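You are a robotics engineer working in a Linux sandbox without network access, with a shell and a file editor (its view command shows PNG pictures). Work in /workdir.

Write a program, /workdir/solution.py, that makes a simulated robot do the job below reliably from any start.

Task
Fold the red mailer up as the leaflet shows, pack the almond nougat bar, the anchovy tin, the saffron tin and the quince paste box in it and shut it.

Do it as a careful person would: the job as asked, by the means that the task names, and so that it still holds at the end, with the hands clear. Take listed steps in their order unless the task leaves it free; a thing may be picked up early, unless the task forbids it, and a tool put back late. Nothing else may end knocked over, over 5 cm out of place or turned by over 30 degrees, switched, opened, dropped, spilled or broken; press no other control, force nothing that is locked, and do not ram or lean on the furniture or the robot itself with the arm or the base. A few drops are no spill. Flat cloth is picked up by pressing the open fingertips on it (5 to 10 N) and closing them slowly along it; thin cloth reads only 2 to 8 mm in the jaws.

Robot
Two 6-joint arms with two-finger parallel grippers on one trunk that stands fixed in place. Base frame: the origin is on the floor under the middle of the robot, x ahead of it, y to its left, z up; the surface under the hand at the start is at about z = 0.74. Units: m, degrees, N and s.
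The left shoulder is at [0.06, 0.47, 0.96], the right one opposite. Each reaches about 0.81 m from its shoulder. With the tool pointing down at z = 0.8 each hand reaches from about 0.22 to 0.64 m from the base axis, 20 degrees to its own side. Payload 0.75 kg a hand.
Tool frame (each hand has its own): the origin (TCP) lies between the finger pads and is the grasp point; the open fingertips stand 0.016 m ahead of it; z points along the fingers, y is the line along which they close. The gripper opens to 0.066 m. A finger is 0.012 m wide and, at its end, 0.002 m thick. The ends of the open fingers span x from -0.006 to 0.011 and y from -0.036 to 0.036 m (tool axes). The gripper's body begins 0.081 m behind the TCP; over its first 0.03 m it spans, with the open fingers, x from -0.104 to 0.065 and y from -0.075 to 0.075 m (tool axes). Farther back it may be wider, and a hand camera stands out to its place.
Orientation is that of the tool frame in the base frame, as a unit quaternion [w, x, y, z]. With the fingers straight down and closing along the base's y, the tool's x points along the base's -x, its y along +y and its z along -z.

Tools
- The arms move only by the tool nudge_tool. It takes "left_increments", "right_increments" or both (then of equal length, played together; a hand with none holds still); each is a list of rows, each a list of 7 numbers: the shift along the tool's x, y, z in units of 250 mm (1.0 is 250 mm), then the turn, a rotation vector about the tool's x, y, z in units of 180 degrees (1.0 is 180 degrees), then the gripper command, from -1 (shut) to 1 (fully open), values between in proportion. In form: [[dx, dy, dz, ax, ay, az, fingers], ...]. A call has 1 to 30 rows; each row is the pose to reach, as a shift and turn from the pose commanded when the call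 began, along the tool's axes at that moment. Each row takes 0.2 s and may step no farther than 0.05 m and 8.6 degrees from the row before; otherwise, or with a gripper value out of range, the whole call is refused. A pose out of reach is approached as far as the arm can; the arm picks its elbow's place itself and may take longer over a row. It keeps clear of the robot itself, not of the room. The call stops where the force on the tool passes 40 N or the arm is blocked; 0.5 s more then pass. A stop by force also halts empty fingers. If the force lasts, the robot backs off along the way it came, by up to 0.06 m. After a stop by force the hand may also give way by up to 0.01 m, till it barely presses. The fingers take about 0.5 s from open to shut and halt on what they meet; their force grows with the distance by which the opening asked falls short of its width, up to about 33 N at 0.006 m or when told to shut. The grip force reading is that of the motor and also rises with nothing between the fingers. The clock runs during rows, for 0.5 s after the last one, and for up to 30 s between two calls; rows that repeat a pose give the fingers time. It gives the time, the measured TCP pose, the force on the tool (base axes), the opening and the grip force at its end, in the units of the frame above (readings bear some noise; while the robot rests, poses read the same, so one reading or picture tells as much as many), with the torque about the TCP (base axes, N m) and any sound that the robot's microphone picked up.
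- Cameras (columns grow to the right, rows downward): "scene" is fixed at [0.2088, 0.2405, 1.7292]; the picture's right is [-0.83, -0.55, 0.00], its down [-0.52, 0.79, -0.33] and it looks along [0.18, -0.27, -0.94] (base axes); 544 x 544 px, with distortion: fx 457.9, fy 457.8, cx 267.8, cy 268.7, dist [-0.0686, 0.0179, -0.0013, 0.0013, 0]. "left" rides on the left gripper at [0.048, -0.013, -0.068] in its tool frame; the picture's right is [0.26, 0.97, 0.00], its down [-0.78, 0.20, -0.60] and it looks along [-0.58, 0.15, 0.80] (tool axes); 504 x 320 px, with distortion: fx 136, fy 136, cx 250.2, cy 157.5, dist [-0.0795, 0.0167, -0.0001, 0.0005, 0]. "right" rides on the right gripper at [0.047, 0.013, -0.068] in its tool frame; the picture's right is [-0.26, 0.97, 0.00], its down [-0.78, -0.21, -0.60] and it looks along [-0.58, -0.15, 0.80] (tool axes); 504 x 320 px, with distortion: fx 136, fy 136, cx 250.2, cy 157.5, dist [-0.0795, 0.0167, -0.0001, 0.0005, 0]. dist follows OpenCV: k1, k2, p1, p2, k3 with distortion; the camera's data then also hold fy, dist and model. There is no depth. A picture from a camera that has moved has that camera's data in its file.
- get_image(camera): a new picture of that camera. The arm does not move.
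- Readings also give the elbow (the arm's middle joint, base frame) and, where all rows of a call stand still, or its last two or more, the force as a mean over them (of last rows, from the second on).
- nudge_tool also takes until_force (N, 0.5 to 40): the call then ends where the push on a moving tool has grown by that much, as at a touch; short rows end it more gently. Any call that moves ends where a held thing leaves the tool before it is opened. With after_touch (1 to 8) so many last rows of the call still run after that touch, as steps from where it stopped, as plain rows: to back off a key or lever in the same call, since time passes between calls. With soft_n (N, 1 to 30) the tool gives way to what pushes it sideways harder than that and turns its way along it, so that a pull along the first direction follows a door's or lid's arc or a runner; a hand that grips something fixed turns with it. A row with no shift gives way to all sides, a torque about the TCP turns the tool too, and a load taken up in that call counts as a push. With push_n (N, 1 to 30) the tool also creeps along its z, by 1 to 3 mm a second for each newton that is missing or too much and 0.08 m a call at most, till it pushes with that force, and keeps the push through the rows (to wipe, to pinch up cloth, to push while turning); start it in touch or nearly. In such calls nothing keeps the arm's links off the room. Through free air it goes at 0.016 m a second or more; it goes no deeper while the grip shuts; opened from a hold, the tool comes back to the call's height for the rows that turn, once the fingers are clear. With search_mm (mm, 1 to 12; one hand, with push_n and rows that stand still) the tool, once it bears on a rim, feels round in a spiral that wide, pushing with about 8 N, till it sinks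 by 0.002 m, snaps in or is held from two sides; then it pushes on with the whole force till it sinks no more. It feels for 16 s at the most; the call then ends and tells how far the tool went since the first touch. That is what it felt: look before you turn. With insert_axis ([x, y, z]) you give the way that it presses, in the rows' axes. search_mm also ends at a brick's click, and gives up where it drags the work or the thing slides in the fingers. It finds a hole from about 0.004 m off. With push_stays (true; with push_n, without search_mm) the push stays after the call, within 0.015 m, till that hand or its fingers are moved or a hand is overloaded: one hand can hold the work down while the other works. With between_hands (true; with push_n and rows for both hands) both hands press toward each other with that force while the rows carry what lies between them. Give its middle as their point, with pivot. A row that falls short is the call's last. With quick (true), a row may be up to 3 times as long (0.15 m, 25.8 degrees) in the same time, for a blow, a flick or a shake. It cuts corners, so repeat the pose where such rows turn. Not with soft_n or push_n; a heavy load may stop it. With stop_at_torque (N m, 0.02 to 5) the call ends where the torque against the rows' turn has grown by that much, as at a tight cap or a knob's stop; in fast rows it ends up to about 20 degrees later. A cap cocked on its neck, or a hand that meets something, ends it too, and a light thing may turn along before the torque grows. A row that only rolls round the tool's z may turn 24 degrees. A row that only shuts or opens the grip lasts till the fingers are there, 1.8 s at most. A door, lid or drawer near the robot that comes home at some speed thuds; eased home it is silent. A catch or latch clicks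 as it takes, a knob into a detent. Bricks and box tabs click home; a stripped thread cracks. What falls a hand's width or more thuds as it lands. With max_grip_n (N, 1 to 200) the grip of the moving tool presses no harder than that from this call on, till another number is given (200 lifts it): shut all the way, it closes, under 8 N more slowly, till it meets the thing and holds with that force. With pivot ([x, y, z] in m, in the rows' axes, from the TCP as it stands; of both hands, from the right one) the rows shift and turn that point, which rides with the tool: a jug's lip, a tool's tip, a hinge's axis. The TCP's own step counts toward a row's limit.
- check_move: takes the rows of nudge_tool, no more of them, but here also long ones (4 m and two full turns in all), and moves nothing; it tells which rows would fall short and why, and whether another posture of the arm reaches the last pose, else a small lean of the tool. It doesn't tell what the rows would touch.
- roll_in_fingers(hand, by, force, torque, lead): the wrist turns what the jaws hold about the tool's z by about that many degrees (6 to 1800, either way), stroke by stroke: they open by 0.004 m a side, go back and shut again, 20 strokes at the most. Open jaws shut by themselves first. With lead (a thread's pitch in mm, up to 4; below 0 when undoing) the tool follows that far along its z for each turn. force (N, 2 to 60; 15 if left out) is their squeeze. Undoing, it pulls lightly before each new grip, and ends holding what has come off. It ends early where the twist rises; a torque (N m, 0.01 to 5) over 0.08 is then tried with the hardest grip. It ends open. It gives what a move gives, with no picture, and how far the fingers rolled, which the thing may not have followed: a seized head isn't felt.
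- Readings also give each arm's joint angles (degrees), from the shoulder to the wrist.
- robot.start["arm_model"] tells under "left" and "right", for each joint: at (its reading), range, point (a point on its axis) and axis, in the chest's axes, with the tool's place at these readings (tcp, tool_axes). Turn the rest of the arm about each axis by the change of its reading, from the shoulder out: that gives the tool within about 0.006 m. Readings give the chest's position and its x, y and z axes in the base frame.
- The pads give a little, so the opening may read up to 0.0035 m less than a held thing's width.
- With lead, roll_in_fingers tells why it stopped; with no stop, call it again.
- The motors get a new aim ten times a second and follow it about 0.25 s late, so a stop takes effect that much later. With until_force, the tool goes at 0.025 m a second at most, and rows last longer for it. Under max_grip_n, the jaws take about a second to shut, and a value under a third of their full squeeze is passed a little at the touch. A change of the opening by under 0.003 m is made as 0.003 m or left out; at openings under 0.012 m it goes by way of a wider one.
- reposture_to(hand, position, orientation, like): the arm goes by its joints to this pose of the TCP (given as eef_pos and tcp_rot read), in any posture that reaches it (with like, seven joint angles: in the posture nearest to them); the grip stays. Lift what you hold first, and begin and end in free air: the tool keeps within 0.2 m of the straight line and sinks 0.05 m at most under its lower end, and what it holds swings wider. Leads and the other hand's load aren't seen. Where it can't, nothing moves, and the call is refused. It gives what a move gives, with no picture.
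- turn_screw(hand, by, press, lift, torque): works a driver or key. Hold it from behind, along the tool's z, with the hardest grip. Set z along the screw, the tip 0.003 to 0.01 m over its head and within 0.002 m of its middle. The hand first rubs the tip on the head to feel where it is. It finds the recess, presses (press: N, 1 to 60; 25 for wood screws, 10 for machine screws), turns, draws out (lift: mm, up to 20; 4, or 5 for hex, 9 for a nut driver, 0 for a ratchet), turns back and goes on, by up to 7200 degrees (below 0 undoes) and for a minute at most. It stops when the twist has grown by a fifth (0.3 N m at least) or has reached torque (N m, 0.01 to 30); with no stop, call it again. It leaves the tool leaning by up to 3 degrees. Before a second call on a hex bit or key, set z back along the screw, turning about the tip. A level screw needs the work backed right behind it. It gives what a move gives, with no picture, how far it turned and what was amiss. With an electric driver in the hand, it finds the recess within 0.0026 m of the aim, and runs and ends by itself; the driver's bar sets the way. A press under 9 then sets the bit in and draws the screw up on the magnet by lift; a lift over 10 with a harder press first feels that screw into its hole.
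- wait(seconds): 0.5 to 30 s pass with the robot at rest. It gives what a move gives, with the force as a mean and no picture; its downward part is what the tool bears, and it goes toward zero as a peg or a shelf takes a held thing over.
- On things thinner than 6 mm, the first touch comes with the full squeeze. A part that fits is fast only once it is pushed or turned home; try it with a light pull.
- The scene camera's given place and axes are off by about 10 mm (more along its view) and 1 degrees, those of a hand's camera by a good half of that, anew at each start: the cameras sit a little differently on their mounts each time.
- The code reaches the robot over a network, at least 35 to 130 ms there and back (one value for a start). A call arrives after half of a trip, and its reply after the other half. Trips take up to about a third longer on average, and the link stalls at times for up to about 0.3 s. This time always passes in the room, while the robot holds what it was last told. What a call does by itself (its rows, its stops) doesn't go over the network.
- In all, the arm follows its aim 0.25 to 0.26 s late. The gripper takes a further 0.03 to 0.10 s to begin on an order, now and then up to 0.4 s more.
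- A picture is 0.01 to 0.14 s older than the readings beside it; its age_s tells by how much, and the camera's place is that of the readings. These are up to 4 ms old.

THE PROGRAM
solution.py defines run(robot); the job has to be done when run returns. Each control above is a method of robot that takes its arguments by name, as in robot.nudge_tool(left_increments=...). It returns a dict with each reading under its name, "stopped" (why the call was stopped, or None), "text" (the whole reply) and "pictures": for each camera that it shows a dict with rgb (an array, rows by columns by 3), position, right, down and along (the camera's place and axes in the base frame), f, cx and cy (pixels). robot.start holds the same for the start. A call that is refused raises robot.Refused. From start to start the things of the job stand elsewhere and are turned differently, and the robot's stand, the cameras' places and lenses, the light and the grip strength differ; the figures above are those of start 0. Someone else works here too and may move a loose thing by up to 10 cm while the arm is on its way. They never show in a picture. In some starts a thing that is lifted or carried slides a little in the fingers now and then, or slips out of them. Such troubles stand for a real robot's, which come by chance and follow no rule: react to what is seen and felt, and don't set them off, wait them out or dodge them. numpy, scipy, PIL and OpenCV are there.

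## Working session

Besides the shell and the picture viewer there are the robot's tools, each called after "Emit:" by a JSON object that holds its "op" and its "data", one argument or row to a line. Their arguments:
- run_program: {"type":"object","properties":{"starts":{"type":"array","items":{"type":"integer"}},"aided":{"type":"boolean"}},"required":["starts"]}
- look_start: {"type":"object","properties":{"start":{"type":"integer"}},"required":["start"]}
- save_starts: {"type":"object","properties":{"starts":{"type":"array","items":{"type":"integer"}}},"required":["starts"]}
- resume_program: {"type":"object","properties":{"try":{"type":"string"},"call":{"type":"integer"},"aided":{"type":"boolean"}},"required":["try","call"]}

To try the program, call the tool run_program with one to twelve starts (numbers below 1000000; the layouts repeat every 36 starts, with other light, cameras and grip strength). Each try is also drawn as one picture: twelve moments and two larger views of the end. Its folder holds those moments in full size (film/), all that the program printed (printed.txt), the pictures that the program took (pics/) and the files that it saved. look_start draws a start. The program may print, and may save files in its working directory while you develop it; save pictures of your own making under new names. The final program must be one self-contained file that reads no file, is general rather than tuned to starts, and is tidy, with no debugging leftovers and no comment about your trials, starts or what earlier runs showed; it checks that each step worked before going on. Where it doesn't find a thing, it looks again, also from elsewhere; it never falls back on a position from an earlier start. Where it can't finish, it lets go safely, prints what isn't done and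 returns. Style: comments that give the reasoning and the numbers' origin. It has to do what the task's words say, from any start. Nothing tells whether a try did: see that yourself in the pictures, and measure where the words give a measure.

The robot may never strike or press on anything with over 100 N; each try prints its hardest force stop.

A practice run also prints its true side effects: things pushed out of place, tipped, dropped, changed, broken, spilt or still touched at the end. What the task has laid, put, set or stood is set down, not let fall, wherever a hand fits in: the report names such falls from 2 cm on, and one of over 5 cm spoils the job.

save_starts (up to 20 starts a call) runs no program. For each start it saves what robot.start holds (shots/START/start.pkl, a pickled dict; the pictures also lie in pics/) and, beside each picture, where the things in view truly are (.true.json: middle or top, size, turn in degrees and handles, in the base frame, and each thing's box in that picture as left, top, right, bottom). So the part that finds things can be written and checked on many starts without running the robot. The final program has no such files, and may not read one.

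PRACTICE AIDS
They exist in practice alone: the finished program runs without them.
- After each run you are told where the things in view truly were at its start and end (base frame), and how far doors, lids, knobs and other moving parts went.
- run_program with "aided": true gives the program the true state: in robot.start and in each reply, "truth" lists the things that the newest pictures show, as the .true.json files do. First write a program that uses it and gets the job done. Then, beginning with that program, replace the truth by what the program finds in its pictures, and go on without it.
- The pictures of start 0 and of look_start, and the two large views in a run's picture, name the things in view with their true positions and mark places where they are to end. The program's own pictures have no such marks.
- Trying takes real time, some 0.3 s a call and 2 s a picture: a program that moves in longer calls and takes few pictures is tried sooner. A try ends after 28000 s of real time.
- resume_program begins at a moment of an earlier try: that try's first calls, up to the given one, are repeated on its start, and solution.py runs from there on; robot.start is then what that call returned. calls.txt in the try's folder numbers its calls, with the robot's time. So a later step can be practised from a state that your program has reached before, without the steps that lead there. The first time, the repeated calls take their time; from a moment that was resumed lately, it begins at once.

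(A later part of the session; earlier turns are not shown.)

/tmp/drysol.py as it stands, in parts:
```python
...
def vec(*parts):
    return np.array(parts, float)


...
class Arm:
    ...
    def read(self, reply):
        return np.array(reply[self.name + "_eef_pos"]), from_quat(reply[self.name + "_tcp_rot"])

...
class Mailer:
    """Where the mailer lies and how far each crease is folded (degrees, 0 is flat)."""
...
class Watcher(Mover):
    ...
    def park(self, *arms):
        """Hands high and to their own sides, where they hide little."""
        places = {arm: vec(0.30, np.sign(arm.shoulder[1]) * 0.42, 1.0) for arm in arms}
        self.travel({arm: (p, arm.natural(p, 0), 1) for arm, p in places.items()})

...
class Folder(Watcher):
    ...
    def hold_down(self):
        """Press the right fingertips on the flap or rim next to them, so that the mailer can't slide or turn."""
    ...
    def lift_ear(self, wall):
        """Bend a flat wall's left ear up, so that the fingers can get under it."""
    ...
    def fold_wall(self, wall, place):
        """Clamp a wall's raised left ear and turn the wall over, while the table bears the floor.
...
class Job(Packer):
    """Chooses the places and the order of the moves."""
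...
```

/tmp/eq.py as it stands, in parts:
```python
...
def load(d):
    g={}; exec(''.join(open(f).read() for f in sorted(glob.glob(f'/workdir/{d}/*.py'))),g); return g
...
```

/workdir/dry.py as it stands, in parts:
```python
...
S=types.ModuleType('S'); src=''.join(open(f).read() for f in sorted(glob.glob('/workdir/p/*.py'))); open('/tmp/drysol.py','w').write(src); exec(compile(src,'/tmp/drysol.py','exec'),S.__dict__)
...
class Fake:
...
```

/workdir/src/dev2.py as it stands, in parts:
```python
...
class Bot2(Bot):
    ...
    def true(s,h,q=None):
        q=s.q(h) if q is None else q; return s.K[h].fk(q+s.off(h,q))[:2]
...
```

```bash
cd /workdir; cat p/20_arm.py p/30_move.py; cat p/60_watch.py
```

```text
# ---------------------------------------------------------------- arms

JOINTS = [0, 1, 3, 4, 5, 6]     # the readings list a seventh joint that never turns
TIP = vec(0.0025, 0, 0.016)     # middle of the shut fingertips, tool axes
STIFFNESS = vec(50, 230, 200, 70, 37, 10)   # N m per radian, estimated from how far the joints give


class Arm:
    """Kinematics of one arm, and the errors of its readings.

    `errors` holds the 6 joints' zero offsets, the shift (3) and tilt (2) of the arm's foot,
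    and the shift (3) and turn (3) of the hand camera on its mount."""

    def __init__(self, start, name):
        model, chest = start["arm_model"][name], np.array(start["chest position"])
        self.name = name
        self.zero = np.radians(np.array(model["at"])[JOINTS])
        self.limits = np.radians(np.array(model["range"])[JOINTS])
        self.points = np.array(model["point"])[JOINTS] + chest
        self.axes = np.array([unit(model["axis"][i]) for i in JOINTS])
        self.tcp = np.array(model["tcp"]) + chest
        self.tool = squared_up(np.array(model["tool_axes"]).T)
        self.shoulder = self.points[1]
        self.errors = np.zeros(17)
        self.aim = self.joints(start)       # the readings that the arm is meant to have
        self.way = np.zeros(6)              # which way each joint last turned, -1 to 1
        self.commanded = self.read(start)   # the pose that nudge_tool's rows start from
        self.in_step = False                # whether that is known exactly
        self.fingers = 1.0
        (p, R), view = self.commanded, View(start["pictures"][name])
        self.mount = R.T @ (view.eye - p), R.T @ view.R

    def read(self, reply):
        return np.array(reply[self.name + "_eef_pos"]), from_quat(reply[self.name + "_tcp_rot"])

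    def chain(self, q):
        """TCP position and orientation, and a point and the axis of each joint."""
        R, t, points, axes = np.eye(3), np.zeros(3), [], []
        for point, axis, angle in zip(self.points, self.axes, q - self.zero):
            points.append(R @ point + t)
            axes.append(R @ axis)
            R = R @ rotation(axis * angle)
            t = points[-1] - R @ point
        return R @ self.tcp + t, R @ self.tool, np.array(points), np.array(axes)

    def solve(self, p, R, q):
        """Joint angles near q that give this pose, or None."""
        for _ in range(80):
            at, turned, points, axes = self.chain(q)
            miss = np.r_[p - at, 0.3 * rotvec(R @ turned.T)]
            if np.linalg.norm(miss) < 2e-5:
                return q
            J = np.vstack([np.cross(axes, at - points).T, 0.3 * axes.T])
            step = J.T @ np.linalg.solve(J @ J.T + 1e-6 * np.eye(6), miss)
            q = q + step * min(1, 0.3 / np.abs(step).max())
        return None

    def joints(self, reply):
        """Joint angles, refined by the TCP reading, which has more digits."""
        q = np.radians(np.array(reply[self.name + "_joint angles"])[JOINTS])
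        refined = self.solve(*self.read(reply), q)
        return q if refined is None else refined

    def pose(self, q, errors=None):
        """True TCP pose at these joint readings."""
        e = self.errors if errors is None else errors
        (p, R), tilt = self.chain(q + e[:6])[:2], rotation(vec(*e[9:11], 0))
        return self.points[0] + tilt @ (p - self.points[0]) + e[6:9], tilt @ R

    def camera(self, q, errors=None):
        """True place and axes of the hand camera at these joint readings."""
        e = self.errors if errors is None else errors
        p, R = self.pose(q, e)
        return p + R @ (self.mount[0] + e[11:14]), R @ rotation(e[14:]) @ self.mount[1]

    def reach(self, p, R, q):
        """Joint readings near q at which the TCP truly has this pose, or None."""
        e, untilt = self.errors, rotation(-vec(*self.errors[9:11], 0))
        q = self.solve(self.points[0] + untilt @ (p - e[6:9] - self.points[0]), untilt @ R, q + e[:6])
        if q is None:
            return None
        q = q - e[:6]
        return q if ((q > self.limits[:, 0] + 0.03) & (q < self.limits[:, 1] - 0.02)).all() else None

    def command(self, q, way):
        """What to ask of the joints so that they come to rest at q, turning that way.

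        They trail by their friction, which grows with the load, and droop under the links'
        weight. The figures are a fit to readings of free moves."""
        p, R, points, axes = self.chain(q)
        # Upper arm, forearm and hand: the middle of each, its weight (N), and the last joint that bears it.
        links = (((points[1] + points[2]) / 2, 7.8, 1), ((points[2] + points[4]) / 2, 10.8, 2),
                 (p - 0.12 * R[:, 2], 9.8, 5))
        load = np.array([sum(-weight * np.cross(axes[i], middle - points[i])[2]
                             for middle, weight, last in links if i <= last) for i in range(6)])
        friction = vec(0.26, 0.09, 0.31, 0.12, 0.08, 0.31) + vec(0, 0.07, 0.02, 0, 0.1, 0) * np.abs(load)
        return q + np.radians(way * friction - vec(0, 0.13, 0.12, 0.5, 0.4, 0) * load)

    def pressing(self, p, R, force, point=TIP):
        """The pose to aim for so that the soft joints press with this force (N) at the pose given."""
        if not np.any(force):
            return p, R
        q = self.reach(p, R, self.aim)
        if q is None:
            raise Failed(f"the {self.name} hand can't reach {p.round(3)}")
        at, turned, points, axes = self.chain(q)
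        return self.pose(q + np.cross(axes, at + turned @ point - points) @ force / STIFFNESS)

    def posture(self, p, R, flipped=False):
        """Joint readings for this true pose with the elbow up, or None.

        Flipped, the forearm is rolled over, which shifts the wrist's range of roll by half a turn."""
        wrist = p - 0.2 * R[:, 2] - self.shoulder
        q = np.radians(vec(0, 20, 90, 0, 60, 0))
        _, seed, points, axes = self.chain(q)
        ahead, rolls = points[4] - self.shoulder, np.sign(axes[5] @ seed[:, 2])
        q[0] = axes[0, 2] * (np.arctan2(wrist[1], wrist[0]) - np.arctan2(ahead[1], ahead[0]))
        turn = self.chain(q)[1].T @ R
        q[5] = rolls * np.arctan2(turn[1, 0] - turn[0, 1], turn[0, 0] + turn[1, 1])
        q = self.solve(p, R, q)
        if q is None:
            return None
        if q[4] > 0 if flipped else q[4] < 0 and np.cos(q[3]) < 0:
            q = q * vec(1, 1, 1, 1, -1, 1) + vec(0, 0, 0, np.pi, 0, np.pi)
        return self.reach(p, R, (q + np.pi) % (2 * np.pi) - np.pi)

    def within_reach(self, p, R):
        """Whether a pose leaves shoulder and wrist some travel, and the elbow bent.

        With the arm stretched out, the force reads far too high."""
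        q = self.posture(p, R)
        return q is not None and q[1] < self.limits[1, 1] - 0.045 and q[2] > 0.5 and abs(q[5]) < 2.9

    def natural(self, p, tilt, roll=0.0, lean=0.0):
        """Orientation with the fingers tilted away from the shoulder, as reaches farthest."""
        out = unit((p - self.shoulder) * vec(1, 1, 0))
        side = np.cross(Z, out)
        return about(out, lean) @ tool_frame(out * sind(tilt) - Z * cosd(tilt), side) @ about(Z, roll)


class Mover:
    """Moves the hands through true poses, making up for the errors of the readings and for
    the joints' friction."""

    def __init__(self, robot):
        self.robot, self.reply = robot, robot.start
        self.left, self.right = Arm(robot.start, "left"), Arm(robot.start, "right")
        self.heard = ""         # the sounds picked up so far
        self.carrying = None    # the hand that has an item in it, and that item

    def where(self, arm):
        """True TCP pose, from the last readings."""
        return arm.pose(arm.joints(self.reply))

    def take_over(self, arm, q):
        """Have the robot go by its joints to these angles, which also makes the commanded pose known."""
        p, R = arm.chain(arm.command(q, 0))[:2]
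        self.reply = self.robot.reposture_to(hand=arm.name, position=[float(v) for v in p], orientation=to_quat(R),
                                             like=[float(v) for v in np.insert(np.degrees(q), 2, 0)])
        arm.aim, arm.way, arm.commanded, arm.in_step = q, np.zeros(6), (p, R), True

    def go(self, arm, path, step=0.04, turn=7.5, hold=1, **options):
        """Play way points (position, orientation, fingers; None keeps what was).

        A row is `step` m and `turn` degrees at most; the last one is repeated `hold` times."""
        (p, R), fingers, q, way, rows = arm.pose(arm.aim), arm.fingers, arm.aim, arm.way, []
        for point in path:
            to, turned, fingers = (old if new is None else new for old, new in zip((p, R, fingers), point))
            swing = rotvec(R.T @ turned)
            count = int(np.ceil(max(0.5, np.linalg.norm(to - p) / step, np.degrees(np.linalg.norm(swing)) / turn)))
            for part in np.arange(1, count + 1) / count:
                new = arm.reach(p + (to - p) * part, R @ rotation(swing * part), q)
                if new is None:
                    raise Failed(f"the {arm.name} hand can't reach {to.round(3)}")
                way = np.clip(way + (new - q) / np.radians(0.08), -1, 1)
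                # With the wrist nearly straight, a small turn of the tool is a large one of the forearm.
                pieces = 1 + int(np.abs(new - q).max() / np.radians(12))
                rows += [(arm.command(q + (new - q) * (i + 1) / pieces, way), fingers) for i in range(pieces)]
                q = new
            p, R = to, turned
        arm.aim, arm.way = q, way
        self.play({arm: rows + rows[-1:] * hold}, **options)

    def travel(self, goals, flipped=False):
        """Turn the joints evenly to a pose for each hand: for long ways through free air."""
        ends = {}
        for arm, (p, R, fingers) in goals.items():
            q = arm.posture(p, R, flipped)
            if q is None:
                raise Failed(f"the {arm.name} hand can't reach {p.round(3)}")
            if q[4] * arm.aim[4] < 0:
                self.turn_wrist_over(arm, q)
            ends[arm] = q, arm.fingers if fingers is None else fingers
        self.swing(ends)
        for arm in goals:
            if not arm.in_step:
                with suppress(self.robot.Refused):
                    self.take_over(arm, arm.aim)

    def turn_wrist_over(self, arm, q):
        """Rows can't lead through a straight wrist, so that is left to the robot."""
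        try:
            self.take_over(arm, q)
        except self.robot.Refused:
            # It refuses where the tool would swing wide. So the wrist is all but straightened first, high up.
            high = lambda q: vec(q[0], -0.3, 1.9, q[3], 0.2 * np.sign(q[4]), q[5])
            self.swing({arm: (high(arm.aim), arm.fingers)})
            self.take_over(arm, high(q))

    def swing(self, ends):
        """Turn the joints evenly to these angles; each hand also has a command for its fingers."""
        per_row = np.radians(vec(5, 5, 6, 7, 7, 7.5))
        count = 1 + int(max((np.abs(q - arm.aim) / per_row).max() for arm, (q, _) in ends.items()))
        rows = {}
        for arm, (q, fingers) in ends.items():
            arm.way = np.clip(arm.way + (q - arm.aim) / np.radians(0.08), -1, 1)
            rows[arm] = [(arm.command(arm.aim + (q - arm.aim) * min(1, i / count), arm.way), fingers)
                         for i in range(1, count + 2)]
            arm.aim = q
        self.play(rows)

    def play(self, rows, **options):
        """Send rows of (joint command, fingers) in as many calls as nudge_tool's limits ask for."""
        poses = {arm: [(*arm.chain(q)[:2], fingers) for q, fingers in part] for arm, part in rows.items()}
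        while any(poses.values()):
            poses = self.split_up(poses)
            # A row's turn is a rotation vector from the call's start, so it has to stay under 180 degrees.
            count = min(30, *map(len, poses.values()))
            while any(np.trace(arm.commanded[1].T @ R) < -0.85 for arm in poses for _, R, _ in poses[arm][:count]):
                count -= 1
            increments = {}
            for arm in poses:
                p0, R0 = arm.commanded
                increments[arm.name + "_increments"] = [
                    [float(v) for v in (*R0.T @ (p - p0) / 0.25, *rotvec(R0.T @ R) / np.pi, fingers)]
                    for p, R, fingers in poses[arm][:count]]
                arm.commanded, arm.fingers = poses[arm][count - 1][:2], poses[arm][count - 1][2]
            self.reply = self.robot.nudge_tool(**increments, **options)
            self.heard += self.reply.get("heard", "")
            stopped = self.reply["stopped"] or ""
            if stopped or "out of reach" in self.reply["text"]:
                # The robot now holds the poses at which it stopped. The readings give those only to within
                # 2 degrees, which would make a centimetre farther on.
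                for arm in (self.left, self.right) if stopped else poses:
                    arm.commanded, arm.in_step = arm.read(self.reply), False
                # Card that slides on between the fingers is reported as lost, too. That is no reason to stop.
                row = re.search(r"row (\d+)", stopped)
                if not row or "left the tool" not in stopped or self.carrying:
                    for arm in rows:
                        arm.aim, arm.way = arm.joints(self.reply), np.zeros(6)
                    raise Failed(stopped or "a pose was out of reach")
                count = min(max(1, min(int(row[1]), count) - 1), max(map(len, poses.values())) - 1)
                # A hand that was pressing has to take that up again.
                length = max(map(len, poses.values()))
                for arm in {self.left, self.right} - set(poses):
                    poses[arm] = [(*arm.chain(arm.command(arm.aim, arm.way))[:2], arm.fingers)] * length
            poses = {arm: part[count:] for arm, part in poses.items()}

    @staticmethod
    def split_up(poses):
        """Put in further rows where a step is longer than the 0.05 m and 8.6 degrees allowed."""
        out, last = {arm: [] for arm in poses}, {arm: arm.commanded for arm in poses}
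        for row in zip(*poses.values()):
            new = dict(zip(poses, row))
            swing = {arm: rotvec(last[arm][1].T @ new[arm][1]) for arm in poses}
            count = 1 + int(max(max(np.linalg.norm(new[arm][0] - last[arm][0]) / 0.049,
                                    np.degrees(np.linalg.norm(swing[arm])) / 8.5) for arm in poses))
            for arm in poses:
                p, R = last[arm][:2]
                out[arm] += [(p + (new[arm][0] - p) * part, R @ rotation(swing[arm] * part), new[arm][2])
                             for part in np.arange(1, count + 1) / count]
            last = new
        return out


class Watcher(Mover):
    """Keeps track of the mailer, and learns the arms' and cameras' errors from pictures of it."""

    def __init__(self, robot):
        super().__init__(robot)
        self.mailer = None
        self.fixed = set()      # the creases that locked tabs hold at known angles
        self.outcomes = []      # the angles that the move under way can leave, whether it works or not
        self.agreement = 0.0    # the share of the model's edges that the last pictures showed
        self.scene = None       # place and axes of the scene camera, once fitted
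        self.tries = 1          # how often the present step has been begun

    def view(self, arm=None):
        """A new picture from a hand, or from the scene camera."""
        name = arm.name if arm else "scene"
        view = View(self.robot.get_image(camera=name)["pictures"][name])
        if arm:
            view.eye, view.R = arm.camera(arm.joints(self.reply))
            view.mask_fingers(*self.where(arm), self.reply[name + "_grip_width"])
        elif self.scene:
            view.eye, view.R = self.scene
            view.free[view.strength < 0.2] = 0      # the arms; the wood has 0.3 or more
        view.spread = (0.0007, 0.003) if arm else (0.001, 0.002)
        return view

    def park(self, *arms):
        """Hands high and to their own sides, where they hide little."""
        places = {arm: vec(0.30, np.sign(arm.shoulder[1]) * 0.42, 1.0) for arm in arms}
        self.travel({arm: (p, arm.natural(p, 0), 1) for arm, p in places.items()})

    def find_blank(self, views):
        """Rough place of the flat blank: slide its shape over the red seen on the table's plane."""
        cell = 0.005
        xs, ys = np.arange(0, 0.85, cell), np.arange(-0.5, 0.75, cell)
        plane = np.stack([*np.meshgrid(xs, ys, indexing="ij"), np.full((len(xs), len(ys)), TABLE)], -1)
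        votes = np.zeros(plane.shape[:2], np.float32)
        for view in views:
            pixels = view.project(plane)
            seen = view.inside(pixels) & ((plane - view.eye) @ view.R[:, 2] > 0.05)
            votes += seen * (1 - view.sample(view.dark, pixels)) * (view.sample(view.red, pixels) - 0.3)
        span = np.arange(-60, 61) * cell
        around = np.stack([*np.meshgrid(span, span, indexing="ij"), np.zeros((121, 121))], -1)
        best = 0, None
        for yaw in range(-45, 46, 3):
            shape = (panel_at(around @ about(Z, yaw)) >= 0).astype(np.float32)
            with_margin = shape * 2 - cv2.dilate(shape, np.ones((9, 9)))    # red just outside it counts against
            score = cv2.filter2D(votes, -1, with_margin, borderType=cv2.BORDER_CONSTANT)
            i, j = np.unravel_index(score.argmax(), score.shape)
            best = max(best, (score[i, j] / shape.sum(), Mailer(xs[i], ys[j], yaw)), key=lambda pair: pair[0])
        return best[1] if best[0] > 0.2 else None

    def calibrate(self):
        """Picture the flat blank from varied postures, and fit each arm's errors to what is seen."""
        # Each shot: place over the blank (m), and the tool's tilt, roll and lean (degrees).
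        shots = {
            self.left: [(-0.02, 0, 0.20, 0, -40, 0), (-0.02, 0.10, 0.12, 10, 0, 20), (0, -0.08, 0.12, 20, -70, 0),
                        (0, 0, 0.14, 10, -90, -30), (0.03, 0.16, 0.10, -10, 10, -35), (0.06, 0.08, 0.11, -20, 90, 0),
                        (0.04, 0.10, 0.10, 0, 130, 25), (0, 0, 0.07, 0, 0, 0)],
            self.right: [(0, -0.20, 0.20, 15, 0, 0), (0, -0.22, 0.12, 15, -120, 0), (0.03, -0.20, 0.10, 10, -40, 25),
                         (0.04, -0.25, 0.15, 5, 20, -25), (0.04, -0.16, 0.12, 20, 80, 0), (0, -0.14, 0.13, 25, 150, 0),
                         (0, -0.10, 0.08, 20, 0, 0)]}
        seen = []
        for arm, poses in shots.items():
            for x, y, z, tilt, roll, lean in poses:
                p = vec(max(self.mailer.place[0] + x, 0.3), self.mailer.place[1] + y, TABLE + z)
                self.travel({arm: (*self.reachable(arm, p, tilt, roll, lean), 1)})
                view = self.view(arm)
                rough = sum(shot[0] is arm for shot in seen) < 3
                view.spread = (0.02, 0.06) if rough else (0.008, 0.025)
                reaches = (22, 15) * rough + (12, 9, 5, 3, 2, 2)
                shown, met, information = fit(self.mailer, [view], (0, 0, 0), {}, reaches)
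                if met.sum() > max(80, 0.45 * shown.sum()):
                    spread = np.linalg.inv(information[3:, 3:]) + np.diag([0.0005 ** 2] * 3 + [0.0015 ** 2] * 3)
                    seen.append((arm, arm.joints(self.reply), view, np.linalg.cholesky(np.linalg.inv(spread)).T))
                    # A shot that the others don't bear out has matched the wrong edges.
                    while (misfits := self.fit_errors(seen)).max() > 4 and len(seen) > 1:
                        del seen[misfits.argmax()]
            self.park(arm)
        return all(sum(shot[0] is arm for shot in seen) >= 5 for arm in shots)

    def fit_errors(self, seen):
        """Fit the arms' errors and the blank's place to the camera poses found.

        Returns each shot's misfit, which is about 1 for a good one."""
        arms, middle = (self.left, self.right), self.mailer.point(0, 0, 0)
        # Joints read up to some degrees wrong, and the cameras sit up to a centimetre off.
        of_arm = np.repeat([0.02, 0.04, 0.002, 0.005, 0.008, 0.012], [3, 3, 3, 2, 3, 3])
        spreads = np.r_[0.02, 0.02, 0.05, of_arm, of_arm]

        def moved(view, x):
            turn = rotation(Z * x[2])
            return middle + vec(*x[:2], 0) + turn @ (view.eye - middle), turn @ view.R

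        def misses(x):
            parts = [x / spreads]
            for arm, q, view, weights in seen:
                (eye, R), (true_eye, true_R) = arm.camera(q, x[3:].reshape(2, -1)[arms.index(arm)]), moved(view, x)
                parts.append(weights @ np.r_[eye - true_eye, rotvec(R @ true_R.T)])
            return np.concatenate(parts)

        x = np.r_[0, 0, 0, self.left.errors, self.right.errors]
        for _ in range(2):
            miss = misses(x)
            J = np.column_stack([misses(x + step) - miss for step in np.eye(len(x)) * 1e-4]) / 1e-4
            x = x - np.linalg.lstsq(J, miss, rcond=None)[0]
        misfits = np.mean(misses(x)[len(x):].reshape(-1, 6) ** 2, axis=1)
        self.left.errors, self.right.errors = x[3:].reshape(2, -1)
        self.mailer.place += vec(*x[:2], np.degrees(x[2]))
        for _, _, view, _ in seen:
            view.eye, view.R = moved(view, x)
        return misfits

    @staticmethod
    def reachable(arm, p, tilt, roll=0.0, lean=0.0):
        """A pose to look from: at p with the natural orientation, but tilted further or nearer if it has to be."""
        for nearer in np.arange(0, 0.2, 0.02):
            at = p + unit((arm.shoulder - p) * vec(1, 1, 0)) * nearer
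            for more in range(0, 41, 4):
                R = arm.natural(at, tilt + more, roll, lean)
                if arm.within_reach(at - Z * 0.01, R) and arm.within_reach(at, R):
                    return at, R
        raise Failed(f"the {arm.name} hand can't reach {p.round(3)}")

    def settle_in(self):
        """Find the blank and calibrate on it; again if it has been moved meanwhile."""
        views = [View(self.robot.start["pictures"][name]) for name in ("scene", "left", "right")]
        for _ in range(3):
            self.mailer = self.find_blank(views)
            self.park(*([self.right] if self.mailer else [self.left, self.right]))
            if self.mailer and self.calibrate():
                # The scene camera's pose is fitted to its pictures from before and after.
                # The two agree unless the blank has moved.
                pair = views[0], self.view()
                for view in pair:
                    view.spread = 0.012, 0.018
                    fit(self.mailer, [view], (0, 0, 0), {}, (14, 8, 5, 3, 2, 2))
                if np.abs(np.subtract(*(view.project(self.mailer.corners()) for view in pair))).mean() < 1.5:
                    self.scene = view.eye, view.R
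                    return
            self.left.errors, self.right.errors = np.zeros((2, 17))
            views = [self.view(), self.view(self.left), self.view(self.right)]
        raise Failed("the flat mailer wasn't found")

    def expect(self, *outcomes):
        """Note the angles that a move can leave: first if it works, then if it doesn't."""
        self.outcomes = outcomes

    def look(self, arms, folds=None, moved=0.005, anywhere=False):
        """Update the mailer from new pictures (None among `arms` is the scene camera).

        `folds` and `moved` tell how far creases (degrees) and the place (m) may be from the model's.
        Unless the pictures bear the model out, the move's other outcomes are tried too, and with
        `anywhere`, so are other places."""
        views = [self.view(arm) for arm in arms]
        loose = {name: 3 for name, angle in self.mailer.folds.items() if abs(angle) > 3}
        spreads = {name: spread for name, spread in {**loose, **(folds or {})}.items() if name not in self.fixed}

        def explained(mailer, moved):
            fits = [Fit(mailer, views, spreads, moved)]
            # Seen from above, a lid that stands ajar has most of a shut one's edges, so it is always in doubt.
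            panels = {name for state in self.outcomes for name in state if "rim" not in name}
            if any(name == "lid" or fits[0].support[name] < 0.6 for name in panels):
                fits += [Fit(other, views, spreads, moved) for state in self.outcomes
                         if (other := mailer.copy(**state)).folds != mailer.folds]
            return max(fits, key=lambda one: one.score)

        best = explained(self.mailer, moved)
        if anywhere and best.agreement < 0.55:
            best = max(best, explained(search_around(self.mailer, views), 0.015), key=lambda one: one.score)
        self.agreement = best.agreement
        # Before a further try the mailer has been surveyed, so a poor match is then likelier due to a hand in the way.
        if best.agreement < (0.35 if self.tries == 1 else 0.25) and not anywhere:
            raise Failed("the mailer isn't where it was")
        self.mailer = best.mailer
        if best.agreement > 0.5:
            self.expect()
```

```bash
cd /workdir; cat dry.py; cat dryall.sh; cat src/lid2d.py; cat /tmp/t.py
```

```text
#!/usr/bin/env python3
"""dry.py [-g|-w] START...: run the p/*.py program on a kinematic stand-in (catches reach errors and typos); -g prints all clearances, -w only the worrying ones"""
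import sys,pickle,json,os,glob,types,numpy as np
S=types.ModuleType('S'); src=''.join(open(f).read() for f in sorted(glob.glob('/workdir/p/*.py'))); open('/tmp/drysol.py','w').write(src); exec(compile(src,'/tmp/drysol.py','exec'),S.__dict__)
W='-w' in sys.argv; G='-g' in sys.argv or W; args=[a for a in sys.argv[1:] if a[0]!='-']
S.pickle=pickle; S.short=lambda n:''.join(w[0] for w in n.split()).upper() if ' ' in n else n
exec(open('/workdir/src/col.py').read(),S.__dict__)
TRAYS=pickle.load(open('/workdir/src/trays.pkl','rb'))
class Fake:
    class Refused(Exception): pass
    def __init__(s,n):
        s.start=pickle.load(open(f'/workdir/shots/{n}/start.pkl','rb')); s.T=T={}; s.n=n
        for c in('scene','left','right'):
            for t in json.load(open(f'/workdir/shots/{n}/pics/000_{c}.true.json'))['things']: T[t['name']]=t
        s.things={k:S.Thing(k,S.vec(*v[:2],.744 if k!='tray' else .74),v[2],1.) for k,v in TRAYS[n].items()}
        s.r=dict(s.start); s.r['stopped']=None; s.r['text']=''; s.r['heard']='click'; s.A={h:S.Arm(s.start,h) for h in('left','right')}; s.t=0; s.worst={}; s.calls=0; s.pics=0
    def put(s,h,p,R,q=None,f=1):
        a=s.A[h]; q=a.solve(p,R,a.aim if q is None else q); a.aim=q; a.commanded=(p,R); a.fingers=f
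        s.r=dict(s.r); s.r[h+'_eef_pos']=list(p); s.r[h+'_tcp_rot']=S.to_quat(R); s.r[h+'_joint angles']=list(np.insert(np.degrees(q),2,0)); s.r['time']=s.t
        if G and p[2]<1.05 and s.b.mailer:
            for w in S.gaps(s.b.mailer,p,R,f,hand=1 if h=='left' else -1,limit=5).split():
                k,v=w.split(':'); s.worst[k]=min(s.worst.get(k,99),int(v))
            if p[2]<.86 and S.minx(p,R,f)<.19: s.worst['minx']=min(s.worst.get('minx',9),S.minx(p,R,f))
            if abs(q[4])<.12: s.worst['J5']=min(s.worst.get('J5',99),round(abs(np.degrees(q[4]))))
            if q[2]<.47: s.worst['J3']=min(s.worst.get('J3',99),round(np.degrees(q[2])))
            o=s.A['left' if h=='right' else 'right']; P=lambda p,R,f,k:np.vstack(list(S.parts(f,k).values()))[::7]*S.MM@R.T+p
            if np.linalg.norm(o.commanded[0]-p)<.35:
                from scipy.spatial import cKDTree
                d=cKDTree(P(p,R,f,1 if h=='left' else -1)).query(P(*o.commanded,o.fingers,1 if h!='left' else -1))[0].min()*1e3
                if d<25: s.worst['hands']=min(s.worst.get('hands',99),round(d))
    def tell(s,h):
        fr=sys._getframe(); names=[]; trav=False
        while fr: 
            if fr.f_code.co_filename.endswith('drysol.py'):
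                trav|=fr.f_code.co_name=='travel'
                if fr.f_code.co_name not in('g','go','play','run','main','travel','swing','turn_wrist_over','take_over','<lambda>','work'): names.append(f'{fr.f_code.co_name}:{fr.f_lineno}')
            fr=fr.f_back
        w={k:v for k,v in s.worst.items() if not(k[0]=='f' and 'table' in k and not trav)}
        if W and not trav: w={k:v for k,v in w.items() if k[:2] not in('f+','f-') and (k in('minx','J5','J3','hands') or v<-1)}
        if W and (sys._getframe(2).f_code.co_name=='play') and any('drag' in x or 'open_lid' in x or 'let_up' in x or 'press' in x for x in names[:2]) and not trav: w={k:v for k,v in w.items() if '/' not in k or 'table' in k}
        if G and (w or not W): print(' ','T' if trav else ' ',names[:2][::-1],h,np.degrees(s.A[h.strip('*')].aim).round().astype(int).tolist(),' '.join(f'{k}:{v}' for k,v in w.items()))
        s.worst={}
    def nudge_tool(s,**k):
        s.calls+=1
        for h in s.A:
            rows=k.get(h+'_increments')
            if rows:
                p,R=s.A[h].commanded; assert len(rows)<=30
                for r in rows: r=np.array(r); s.put(h,p+R@r[:3]*.25,R@S.rotation(r[3:6]*np.pi),f=r[6])
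                n=len(rows); s.r[h+'_grip_width']=max(.002,.033*(r[6]+1)); s.tell(h)
        s.t+=.2*n+.6; return s.r
    def reposture_to(s,hand,position,orientation,like=None):
        s.t+=2; s.calls+=1; s.put(hand,np.array(position),S.from_quat(orientation),np.radians(like)[S.JOINTS],s.A[hand].fingers); s.tell('*'+hand); return s.r
    def get_image(s,camera): s.pics+=1; return dict(pictures={camera:s.start['pictures'][camera]})
    def wait(s,seconds): s.t+=seconds; return s.r
def search(name,views,middle,half,taken=()):
    t=f.things[name]
    return S.Thing(name,t.foot if half>.1 else middle,t.yaw if half>.1 else sys._getframe(1).f_locals.get('thing',sys._getframe(1).f_locals.get('spot')).yaw,1.)
S.search_plane=search; S.refine=lambda t,v:t; S.Job.holds=lambda b,a,t:True
S.Job.view=lambda b,arm=None:setattr(f,'pics',f.pics+1)
def look(b,arms,*a,**k): b.agreement=1; b.expect(); f.pics+=len(arms)
S.Job.look=look
def traced(name):
    g=getattr(S.Job,name)
    def h(b,*a,**k):
        if name in('drag','slide'): f.extra.append(name+str(a[-1].round(2).tolist() if name=='drag' else a[0][:3]))
        if '-g' in sys.argv: print(name,a)
        return g(b,*a,**k)
    setattr(S.Job,name,h)
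for k in('drag','slide','crease','fold_wall','raise_flap','roll_flap','pack','open_lid','shut_lid','recover'): traced(k)
_pg=S.Job.plan
def plan(b,t):
    r=_pg(b,t)
    if r and sys._getframe(1).f_code.co_name=='pack': f.extra.append(f"{t.name[:3]}:{r[0].name[0]}{np.degrees(np.arccos(-r[1][1][2,2])):.0f}/{t.yaw-r[2](t.name).yaw:.0f}")
    return r
S.Job.plan=plan
if '-s' in sys.argv:
    _c=S.Job.carry; SL={}
    def carry(b,arm,thing,grasp,goal):
        b.lost=False; _c(b,arm,thing,grasp,goal)
        if goal!=b.spot: return
        k=SL[f.n,thing.name]=SL.get((f.n,thing.name),0)+1
        if k<3:
            b.go(arm,[(arm.pose(arm.aim)[0]+b.mailer.axes@S.Y*(-.09-S.MM*b.stack[thing.name][0]),None,None)]); b.lost=k; raise S.Failed('slip')
    S.Job.carry=carry; S.Job.holds=lambda b,a,t:not(getattr(b,'lost',0) and sys._getframe(1).f_code.co_name=='pack'); S.Job.shows_inside=lambda b,n,v:b.lost==2
os.chdir('/tmp')
for n in args:
    f=Fake(int(n)); m=f.T['red mailer']; f.extra=[]
    S.Job.settle_in=lambda b:(setattr(f,'b',b),setattr(b,"mailer",S.Mailer(*m["centre"][:2],m["yaw"]+90)),b.park(b.left,b.right))
    print('start',n,m['centre'][:2],m['yaw']+90,end=' '); S.run(f); print('   t',round(f.t),'calls',f.calls,'pics',f.pics,*f.extra)
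cd /workdir; (python3 dry.py $1 $(seq 0 17) > /tmp/d1.txt 2>&1 & python3 dry.py $1 $(seq 18 35) > /tmp/d2.txt 2>&1; wait); cat /tmp/d1.txt /tmp/d2.txt | sed 's/The mailer is folded, packed and shut./OK/; s/drag\[0.42, 0.1[0-9]*, -182.0\]//; s/calls [0-9]* pics [0-9]*//' | paste -sd' ' | sed 's/start /\n/g' | cut -c1-${2:-240}
import numpy as np
R=np.radians
def pose(lid,tuck,tilt,w,fx=0,fz=0,off=0,a=30,G=200,hold=0,wc=None):
    """front tip on the flap -> TCP-ish (middle of tips), incl. feed-forward; wc: commanded opening"""
    t,p=R(lid),R(lid+tuck); c=np.array([59-114.6*np.sin(t),58+114.6*np.cos(t)])
    tip=c+a*np.array([-np.sin(p),np.cos(p)])+(1.3+off)*np.array([np.cos(p),np.sin(p)])
    mid=tip+w/2*np.array([np.cos(R(tilt)),np.sin(R(tilt))])
    return [mid[0]+fx*4,mid[1]+fz*1.2,tilt,w if wc is None else wc,G,hold]
def old(lid,tuck,push=1,off=0,hold=0):
    return pose(lid,tuck,np.interp(lid,(10,42,75),(0,-8,25)),44,push*np.interp(lid,(-45,0,40,70),(-1.5,-.5,1.5,2.5)),push*np.interp(lid,(-45,0),(-2,-4.5)),off,hold=hold)
def OLD(lid,tuck):
    on=lambda s,h=0:[old(*x,hold=h) for x in s if x[0]>lid+10]; h=int(lid<5)
    return [old(lid,tuck,0,12,h),old(lid+2,tuck+6,hold=h),old(lid+10,max(95,tuck+8),hold=h)]+on([(-15,100),(0,102),(12,102)],h)+on([(28,102),(42,106),(50,109),(58,111)])+[old(a,112) for a in(63,68,73)]
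def sim(path,rest,lid0,blocked,N=300,mu=(0.8,1.3),mut=(0.35,0.7),Wt=(2,4),kk=(250,450),seed=0,lidyield=34,trace=False,perr=2.5):
    g=np.random.default_rng(seed); U=lambda r:g.uniform(*r,N); Nn=lambda s:g.normal(0,s,N)
    mu,mut,W,k=U(mu),U(mut),U(Wt),U(kk); ex,ez,et=Nn(perr),Nn(perr*.7),Nn(1.5); cx=U((3,5)); cz=U((.8,1.6)); Ffx,Ffz=U((.4,1.2)),U((1,3))
    th=R(lid0+Nn(2)); r1=th.copy(); y1=np.full(N,R(lidyield)); ta=R(rest+Nn(1.5)); r2=ta.copy(); y2=np.full(N,R(48 if blocked else 57)); tb=R(U((114,121))) if blocked else np.full(N,R(165))
    P=np.array(path,float); seg=np.maximum(np.hypot(*np.diff(P[:,:2],axis=0).T)+abs(np.diff(P[:,3]))*.7+abs(np.diff(P[:,2]))*.3,3); S=np.r_[0,np.cumsum(seg)]
    n=int(S[-1]*32); s=np.linspace(0,S[-1],n); C=np.stack([np.interp(s,S,P[:,i]) for i in range(6)],1); way=np.zeros(2)
    q=np.stack([0*th,th,th+ta,C[0,0]+ex,C[0,1]+ez,C[0,3]+0*th]); v=0*q; M=np.array([1,114.**2,35.**2,1,1,.5])[:,None]; dt=.15; kc=12
    ft=np.zeros((6,N)); fb=np.zeros(N); fh=np.zeros((2,N)); res=np.full(N,np.nan); out=dict(xb=0*th,tuck=0*th,w=0*th,a=0*th); tr=[]
    for i in range(n):
        xb,th,ph,hx,hz,w=q; F=np.zeros((6,N)); tl=R(C[i,2]+et); e=np.array([np.cos(tl),np.sin(tl)]); up=np.array([-e[1],e[0]])
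        u=np.array([-np.sin(th),np.cos(th)]); vv=np.array([-np.sin(ph),np.cos(ph)]); H=np.array([xb+59,58+0*xb]); K=H+114.6*u
        du=np.array([-u[1],u[0]]); dv=np.array([-vv[1],vv[0]]); om=R(C[i,2]-C[max(i-1,0),2])/dt; j=0
        for sd in(-1,1):
            T=np.array([hx,hz])+sd*(w/2+1)*e
            for kind in range(3):
                if kind==0: l1=np.clip(((T-H)*u).sum(0),0,114.6); l2=0*l1; A=H+l1*u; B=T; lf=0*l1
                elif kind==1: l2=np.clip(((T-K)*vv).sum(0),0,51); l1=114.6+0*l2; A=K+l2*vv; B=T; lf=0*l1
                else: lf=np.clip(((K-T)*up).sum(0),0,80); l1=114.6+0*lf; l2=0*lf; A=K; B=T+lf*up
                d=A-B; D=np.hypot(*d)+1e-9; nn=d/D; fn=kc*np.maximum(2.3-D,0); tt=np.array([-nn[1],nn[0]])
                if kind==1 and sd==-1: afront=l2
                if not fn.any(): ft[j]=0; j+=1; continue
                vA=np.array([v[0],0*xb])+l1*du*v[1]+l2*dv*v[2]; vB=v[3:5]+sd*e*v[5]/2+om*(sd*w/2*up-lf*e)
                ft[j]=np.clip(ft[j]-kc*((vA-vB)*tt).sum(0)*dt,-mu*fn,mu*fn); f=fn*nn+ft[j]*tt; j+=1
                F[0]+=f[0]; F[1]+=l1*(f*du).sum(0); F[2]+=l2*(f*dv).sum(0); F[3:5]-=f; F[5]-=sd*(f*e).sum(0)/2
        ta=ph-th
        for ang,r,y in((th,r1,y1),(ta,r2,y2)):
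            x=np.maximum(abs(ang-r)-y,0); r+=np.sign(ang-r)*x*.62; y+=x*.38
        M2=k*(ta-r2)+np.maximum(ta-tb,0)*8000; F[1]+=-k*(th-r1)+M2; F[2]-=M2
        lim=mut*np.maximum(W+F[4],0)+(30 if C[i,5]>.99 else 0); fb=np.clip(fb-kc*v[0]*dt,-lim,lim); F[0]+=fb
        way=np.clip(way+(C[i,:2]-C[max(i-1,0),:2])/.7,-1,1); fh=np.clip(fh-kc*v[3:5]*dt,-np.array([Ffx,Ffz]),np.array([Ffx,Ffz]))
        F[3]+=(C[i,0]+ex-hx)/cx+way[0]*Ffx+fh[0]; F[4]+=(C[i,1]+ez-hz)/cz+way[1]*Ffz+fh[1]
        F[5]+=np.clip(5.5*(C[i,3]-w),-min(C[i,4],33),33)
        v+=(F/M-.7*v)*dt; q+=v*dt; q[5]=q[5].clip(0,66)
        E=K+51*vv; new=np.isnan(res)&(E[1]<58.5); res[new]=(E[0]-xb+56.4)[new]
        for key,val in(('xb',xb),('tuck',np.degrees(ta)),('w',w),('a',afront)): out[key][new]=val[new]
        if trace and i%(n//14)==0: tr.append(f'   lid {np.degrees(np.median(th)):.0f} tuck {np.percentile(np.degrees(ta),[5,50,95]).round()} xb {np.percentile(xb,[5,50,95]).round()} a {np.percentile(afront,[5,50,95]).round()} w {np.percentile(w,[5,50,95]).round()}')
    ok=res>0; fin=np.degrees(q[1]); pc=lambda x:np.percentile(x,[5,50,95]).round().astype(int).tolist() if len(x) else None
    d=~np.isnan(res)
    if trace: print('\n'.join(tr))
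    return f"in {ok.mean():.2f} never {1-d.mean():.2f} margin {pc(res[d])} tuck {pc(out['tuck'][d])} xb {pc(out['xb'][d])} a {pc(out['a'][d])} end lid {pc(fin)} tuck {pc(np.degrees(q[2]-q[1]))}"
def NEW(lid,tuck,a=32,T0=105,W0=50,L1=34,c=38,wc=26,G=12,T1=116,w1=40,tmin=-8,f1=(0,0),fx1=1.0,fz0=4.5,span=8,end=70,Ft=3):
    h=int(lid<5)
    def st(l,t,push=1,off=0,hold=0):
        return pose(l,t,np.interp(l,(10,L1),(0,max(tmin,L1-c))) if l<=L1 else l-c,W0,push*np.interp(l,(-45,0,L1),(-1.5,-.5,fx1)),push*np.interp(l,(-45,0),(-2,-fz0)),off,a,200,hold)
    def pi(l,part=1):
        p=pose(l,T0+(T1-T0)*part,max(tmin,l-c),W0+(w1-W0)*part,0,0,0,a,G,0,W0+(wc-W0)*part)
        F=-Ft*np.array([np.cos(R(l)),np.sin(R(l))])+np.array(f1); F=F*part+(1-part)*np.array([fx1,-fz0])
        p[0]+=F[0]*4; p[1]+=F[1]*1.2; return p
    on=lambda s,h=0:[st(*x,hold=h) for x in s if x[0]>lid+10]
    first=[st(lid,tuck,0,12,h),st(lid+2,tuck+6,hold=h)]+([st(lid+10,max(95,tuck+8),hold=h)] if lid+10<L1 else [])+on([(-15,T0-2),(0,T0),(12,T0)],h)+on([(L1,T0)])
    l1=max(L1,lid+2)
    return first+[pi(l1+span*p,p) for p in(.33,.67,1)]+[pi(l) for l in np.linspace(l1+span,end,5)[1:]]
KW=dict(kk=(90,420),mu=(.7,1.3))
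exec(open('/workdir/src/lid2d.py').read())
import sys
for txt in sys.argv[1:]:
    kw=eval(f'dict({txt})'); print(txt)
    for rest,lid,bl,ly in((81,-50,0,34),(69,-45,1,34)): print('  ',rest,sim((NEW(lid,rest,**kw) if txt!='' else OLD(lid,rest)),rest,lid,bl,N=200,lidyield=ly,**KW),flush=True)
```

```bash
cd /workdir; export OMP_NUM_THREADS=1; nproc; python3 - <<'E'
import json,glob
for n in (0,5,11,20,23,24,29):
    T={}
    for c in('scene','left','right'):
        for t in json.load(open(f'/workdir/shots/{n}/pics/000_{c}.true.json'))['things']: T[t['name']]=t
    print(n,[(k,{a:b for a,b in v.items() if a in('centre','top','size','yaw')}) for k,v in T.items() if 'leaf' in k or 'mailer' in k])
E
cat > /tmp/map.py <<'E'
import sys
sys.argv=['dry.py']
exec(open('/workdir/dry.py').read().split("os.chdir('/tmp')")[0])
import itertools
def trial(place):
    global f
    f=Fake(0); f.extra=[]; b=S.Job(f); f.b=b; b.mailer=S.Mailer(*place); b.mailer.folds.update({'back':87,'left back ear':3}); b.park(b.left,b.right)
    try:
        st='H'; b.hold_down(); st='L'; b.lift_ear('front'); st='F'; b.fold_wall('front',S.vec(.398,.17,-7)); return '.'
    except S.Failed as e: return st
for y in eval(os.environ['YS']):
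    print('y',y,'yaw -32..-2 step 5')
    for x in (.385,.395,.405,.42,.44,.455,.47):
        print(x,' '.join(trial((x,y,a)) for a in range(-32,0,5)),flush=True)
E
(YS="(.14,)" timeout 200 python3 /tmp/map.py > /tmp/m1.txt 2>&1 & YS="(.21,)" timeout 200 python3 /tmp/map.py > /tmp/m2.txt 2>&1; wait); cat /tmp/m1.txt /tmp/m2.txt
```

```text
1
0 [('red mailer', {'centre': [0.35, 0.148, 0.741], 'size': [0.196, 0.118, 0.003], 'yaw': -80.0}), ('red mailer inside', {'top': [0.354, 0.149, 0.743], 'size': [0.152, 0.091], 'yaw': -80.0}), ('red mailer right outer wall', {'centre': [0.372, 0.023, 0.741]}), ('red mailer right front ear', {'centre': [0.286, 0.014, 0.741]}), ('red mailer right wall top', {'centre': [0.378, -0.009, 0.741]}), ('red mailer front wall', {'centre': [0.264, 0.133, 0.741]}), ('red mailer right back ear', {'centre': [0.457, 0.044, 0.741]}), ('red mailer right inner wall', {'centre': [0.384, -0.04, 0.741]}), ('red mailer back wall', {'centre': [0.437, 0.164, 0.741]}), ('red mailer left outer wall', {'centre': [0.328, 0.274, 0.741]}), ('red mailer right lid wing', {'centre': [0.542, 0.072, 0.741]})]
5 [('red mailer', {'centre': [0.344, 0.061, 0.741], 'size': [0.196, 0.118, 0.003], 'yaw': -80.0}), ('red mailer inside', {'top': [0.348, 0.061, 0.743], 'size': [0.152, 0.091], 'yaw': -80.0}), ('red mailer back wall', {'centre': [0.431, 0.075, 0.741]}), ('red mailer front wall', {'centre': [0.258, 0.046, 0.741]}), ('red mailer right outer wall', {'centre': [0.365, -0.065, 0.741]}), ('red mailer right back ear', {'centre': [0.45, -0.044, 0.741]}), ('red mailer right front ear', {'centre': [0.279, -0.073, 0.741]}), ('red mailer left outer wall', {'centre': [0.323, 0.186, 0.741]}), ('red mailer right wall top', {'centre': [0.371, -0.097, 0.741]}), ('red mailer left back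 ear', {'centre': [0.41, 0.194, 0.741]}), ('red mailer left front ear', {'centre': [0.239, 0.166, 0.741]})]
11 [('red mailer', {'centre': [0.299, 0.164, 0.741], 'size': [0.196, 0.118, 0.003], 'yaw': -83.0}), ('red mailer inside', {'top': [0.303, 0.165, 0.743], 'size': [0.152, 0.091], 'yaw': -83.0}), ('red mailer right outer wall', {'centre': [0.315, 0.038, 0.741]}), ('red mailer right back ear', {'centre': [0.4, 0.055, 0.741]}), ('red mailer right wall top', {'centre': [0.319, 0.006, 0.741]}), ('red mailer back wall', {'centre': [0.386, 0.175, 0.741]}), ('red mailer right inner wall', {'centre': [0.323, -0.026, 0.741]}), ('red mailer right front ear', {'centre': [0.228, 0.033, 0.741]}), ('red mailer right lid wing', {'centre': [0.487, 0.079, 0.741]}), ('red mailer front wall', {'centre': [0.212, 0.153, 0.741]}), ('red mailer lid', {'centre': [0.472, 0.186, 0.741]})]
20 [('red mailer', {'centre': [0.342, 0.151, 0.741], 'size': [0.196, 0.118, 0.003], 'yaw': -75.0}), ('red mailer inside', {'top': [0.346, 0.152, 0.743], 'size': [0.152, 0.091], 'yaw': -75.0}), ('red mailer right outer wall', {'centre': [0.375, 0.028, 0.741]}), ('red mailer right wall top', {'centre': [0.384, -0.003, 0.741]}), ('red mailer right front ear', {'centre': [0.29, 0.012, 0.741]}), ('red mailer right inner wall', {'centre': [0.392, -0.034, 0.741]}), ('red mailer right back ear', {'centre': [0.457, 0.057, 0.741]}), ('red mailer front wall', {'centre': [0.257, 0.128, 0.741]}), ('red mailer back wall', {'centre': [0.427, 0.174, 0.741]}), ('red mailer right lid wing', {'centre': [0.54, 0.092, 0.741]}), ('red mailer lid', {'centre': [0.511, 0.197, 0.741]})]
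23 [('red mailer', {'centre': [0.304, 0.226, 0.741], 'size': [0.196, 0.118, 0.003], 'yaw': -91.0}), ('red mailer inside', {'top': [0.308, 0.226, 0.743], 'size': [0.152, 0.091], 'yaw': -91.0}), ('red mailer right wall top', {'centre': [0.3, 0.066, 0.741]}), ('red mailer right outer wall', {'centre': [0.301, 0.099, 0.741]}), ('red mailer right back ear', {'centre': [0.388, 0.103, 0.741]}), ('red mailer right inner wall', {'centre': [0.3, 0.034, 0.741]}), ('red mailer right front ear', {'centre': [0.214, 0.107, 0.741]}), ('red mailer right lid wing', {'centre': [0.477, 0.114, 0.741]}), ('red mailer back wall', {'centre': [0.392, 0.224, 0.741]}), ('red mailer front wall', {'centre': [0.216, 0.228, 0.741]}), ('red mailer lid', {'centre': [0.478, 0.222, 0.741]})]
24 [('red mailer', {'centre': [0.247, 0.242, 0.741], 'size': [0.196, 0.118, 0.003], 'yaw': -80.0}), ('red mailer inside', {'top': [0.251, 0.243, 0.743], 'size': [0.152, 0.091], 'yaw': -80.0}), ('red mailer right back ear', {'centre': [0.353, 0.137, 0.741]}), ('red mailer right outer wall', {'centre': [0.269, 0.117, 0.741]}), ('red mailer right wall top', {'centre': [0.274, 0.085, 0.741]}), ('red mailer right inner wall', {'centre': [0.279, 0.053, 0.741]}), ('red mailer right lid wing', {'centre': [0.439, 0.165, 0.741]}), ('red mailer back wall', {'centre': [0.334, 0.257, 0.741]}), ('red mailer right front ear', {'centre': [0.182, 0.109, 0.741]}), ('red mailer lid', {'centre': [0.419, 0.271, 0.741]}), ('red mailer front wall', {'centre': [0.161, 0.228, 0.741]})]
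29 [('red mailer', {'centre': [0.297, 0.303, 0.741], 'size': [0.196, 0.118, 0.003], 'yaw': -102.0}), ('red mailer inside', {'top': [0.301, 0.302, 0.743], 'size': [0.152, 0.091], 'yaw': -102.0}), ('red mailer back wall', {'centre': [0.384, 0.284, 0.741]}), ('red mailer lid', {'centre': [0.468, 0.265, 0.741]}), ('red mailer left back ear', {'centre': [0.408, 0.402, 0.741]}), ('red mailer left lid wing', {'centre': [0.492, 0.371, 0.741]}), ('red mailer left outer wall', {'centre': [0.325, 0.427, 0.741]}), ('red mailer tuck flap', {'centre': [0.549, 0.248, 0.741]}), ('red mailer left wall top', {'centre': [0.332, 0.459, 0.741]}), ('red mailer right lid wing', {'centre': [0.446, 0.159, 0.741]}), ('red mailer right inner wall', {'centre': [0.256, 0.116, 0.741]})]
y 0.14 yaw -32..-2 step 5
0.385 . . . . . . .
0.395 . . . . . . .
0.405 . . . . . . .
0.42 . . . . . . .
0.44 . . . . . . .
0.455 . . . . . . .
0.47 . . . . . . .
y 0.21 yaw -32..-2 step 5
0.385 . . . . . . .
0.395 . . . . . . .
0.405 . . . . . . .
0.42 . . . . . . .
0.44 . . . . . . .
0.455 . . . . . . .
0.47 . . . . . . .
```

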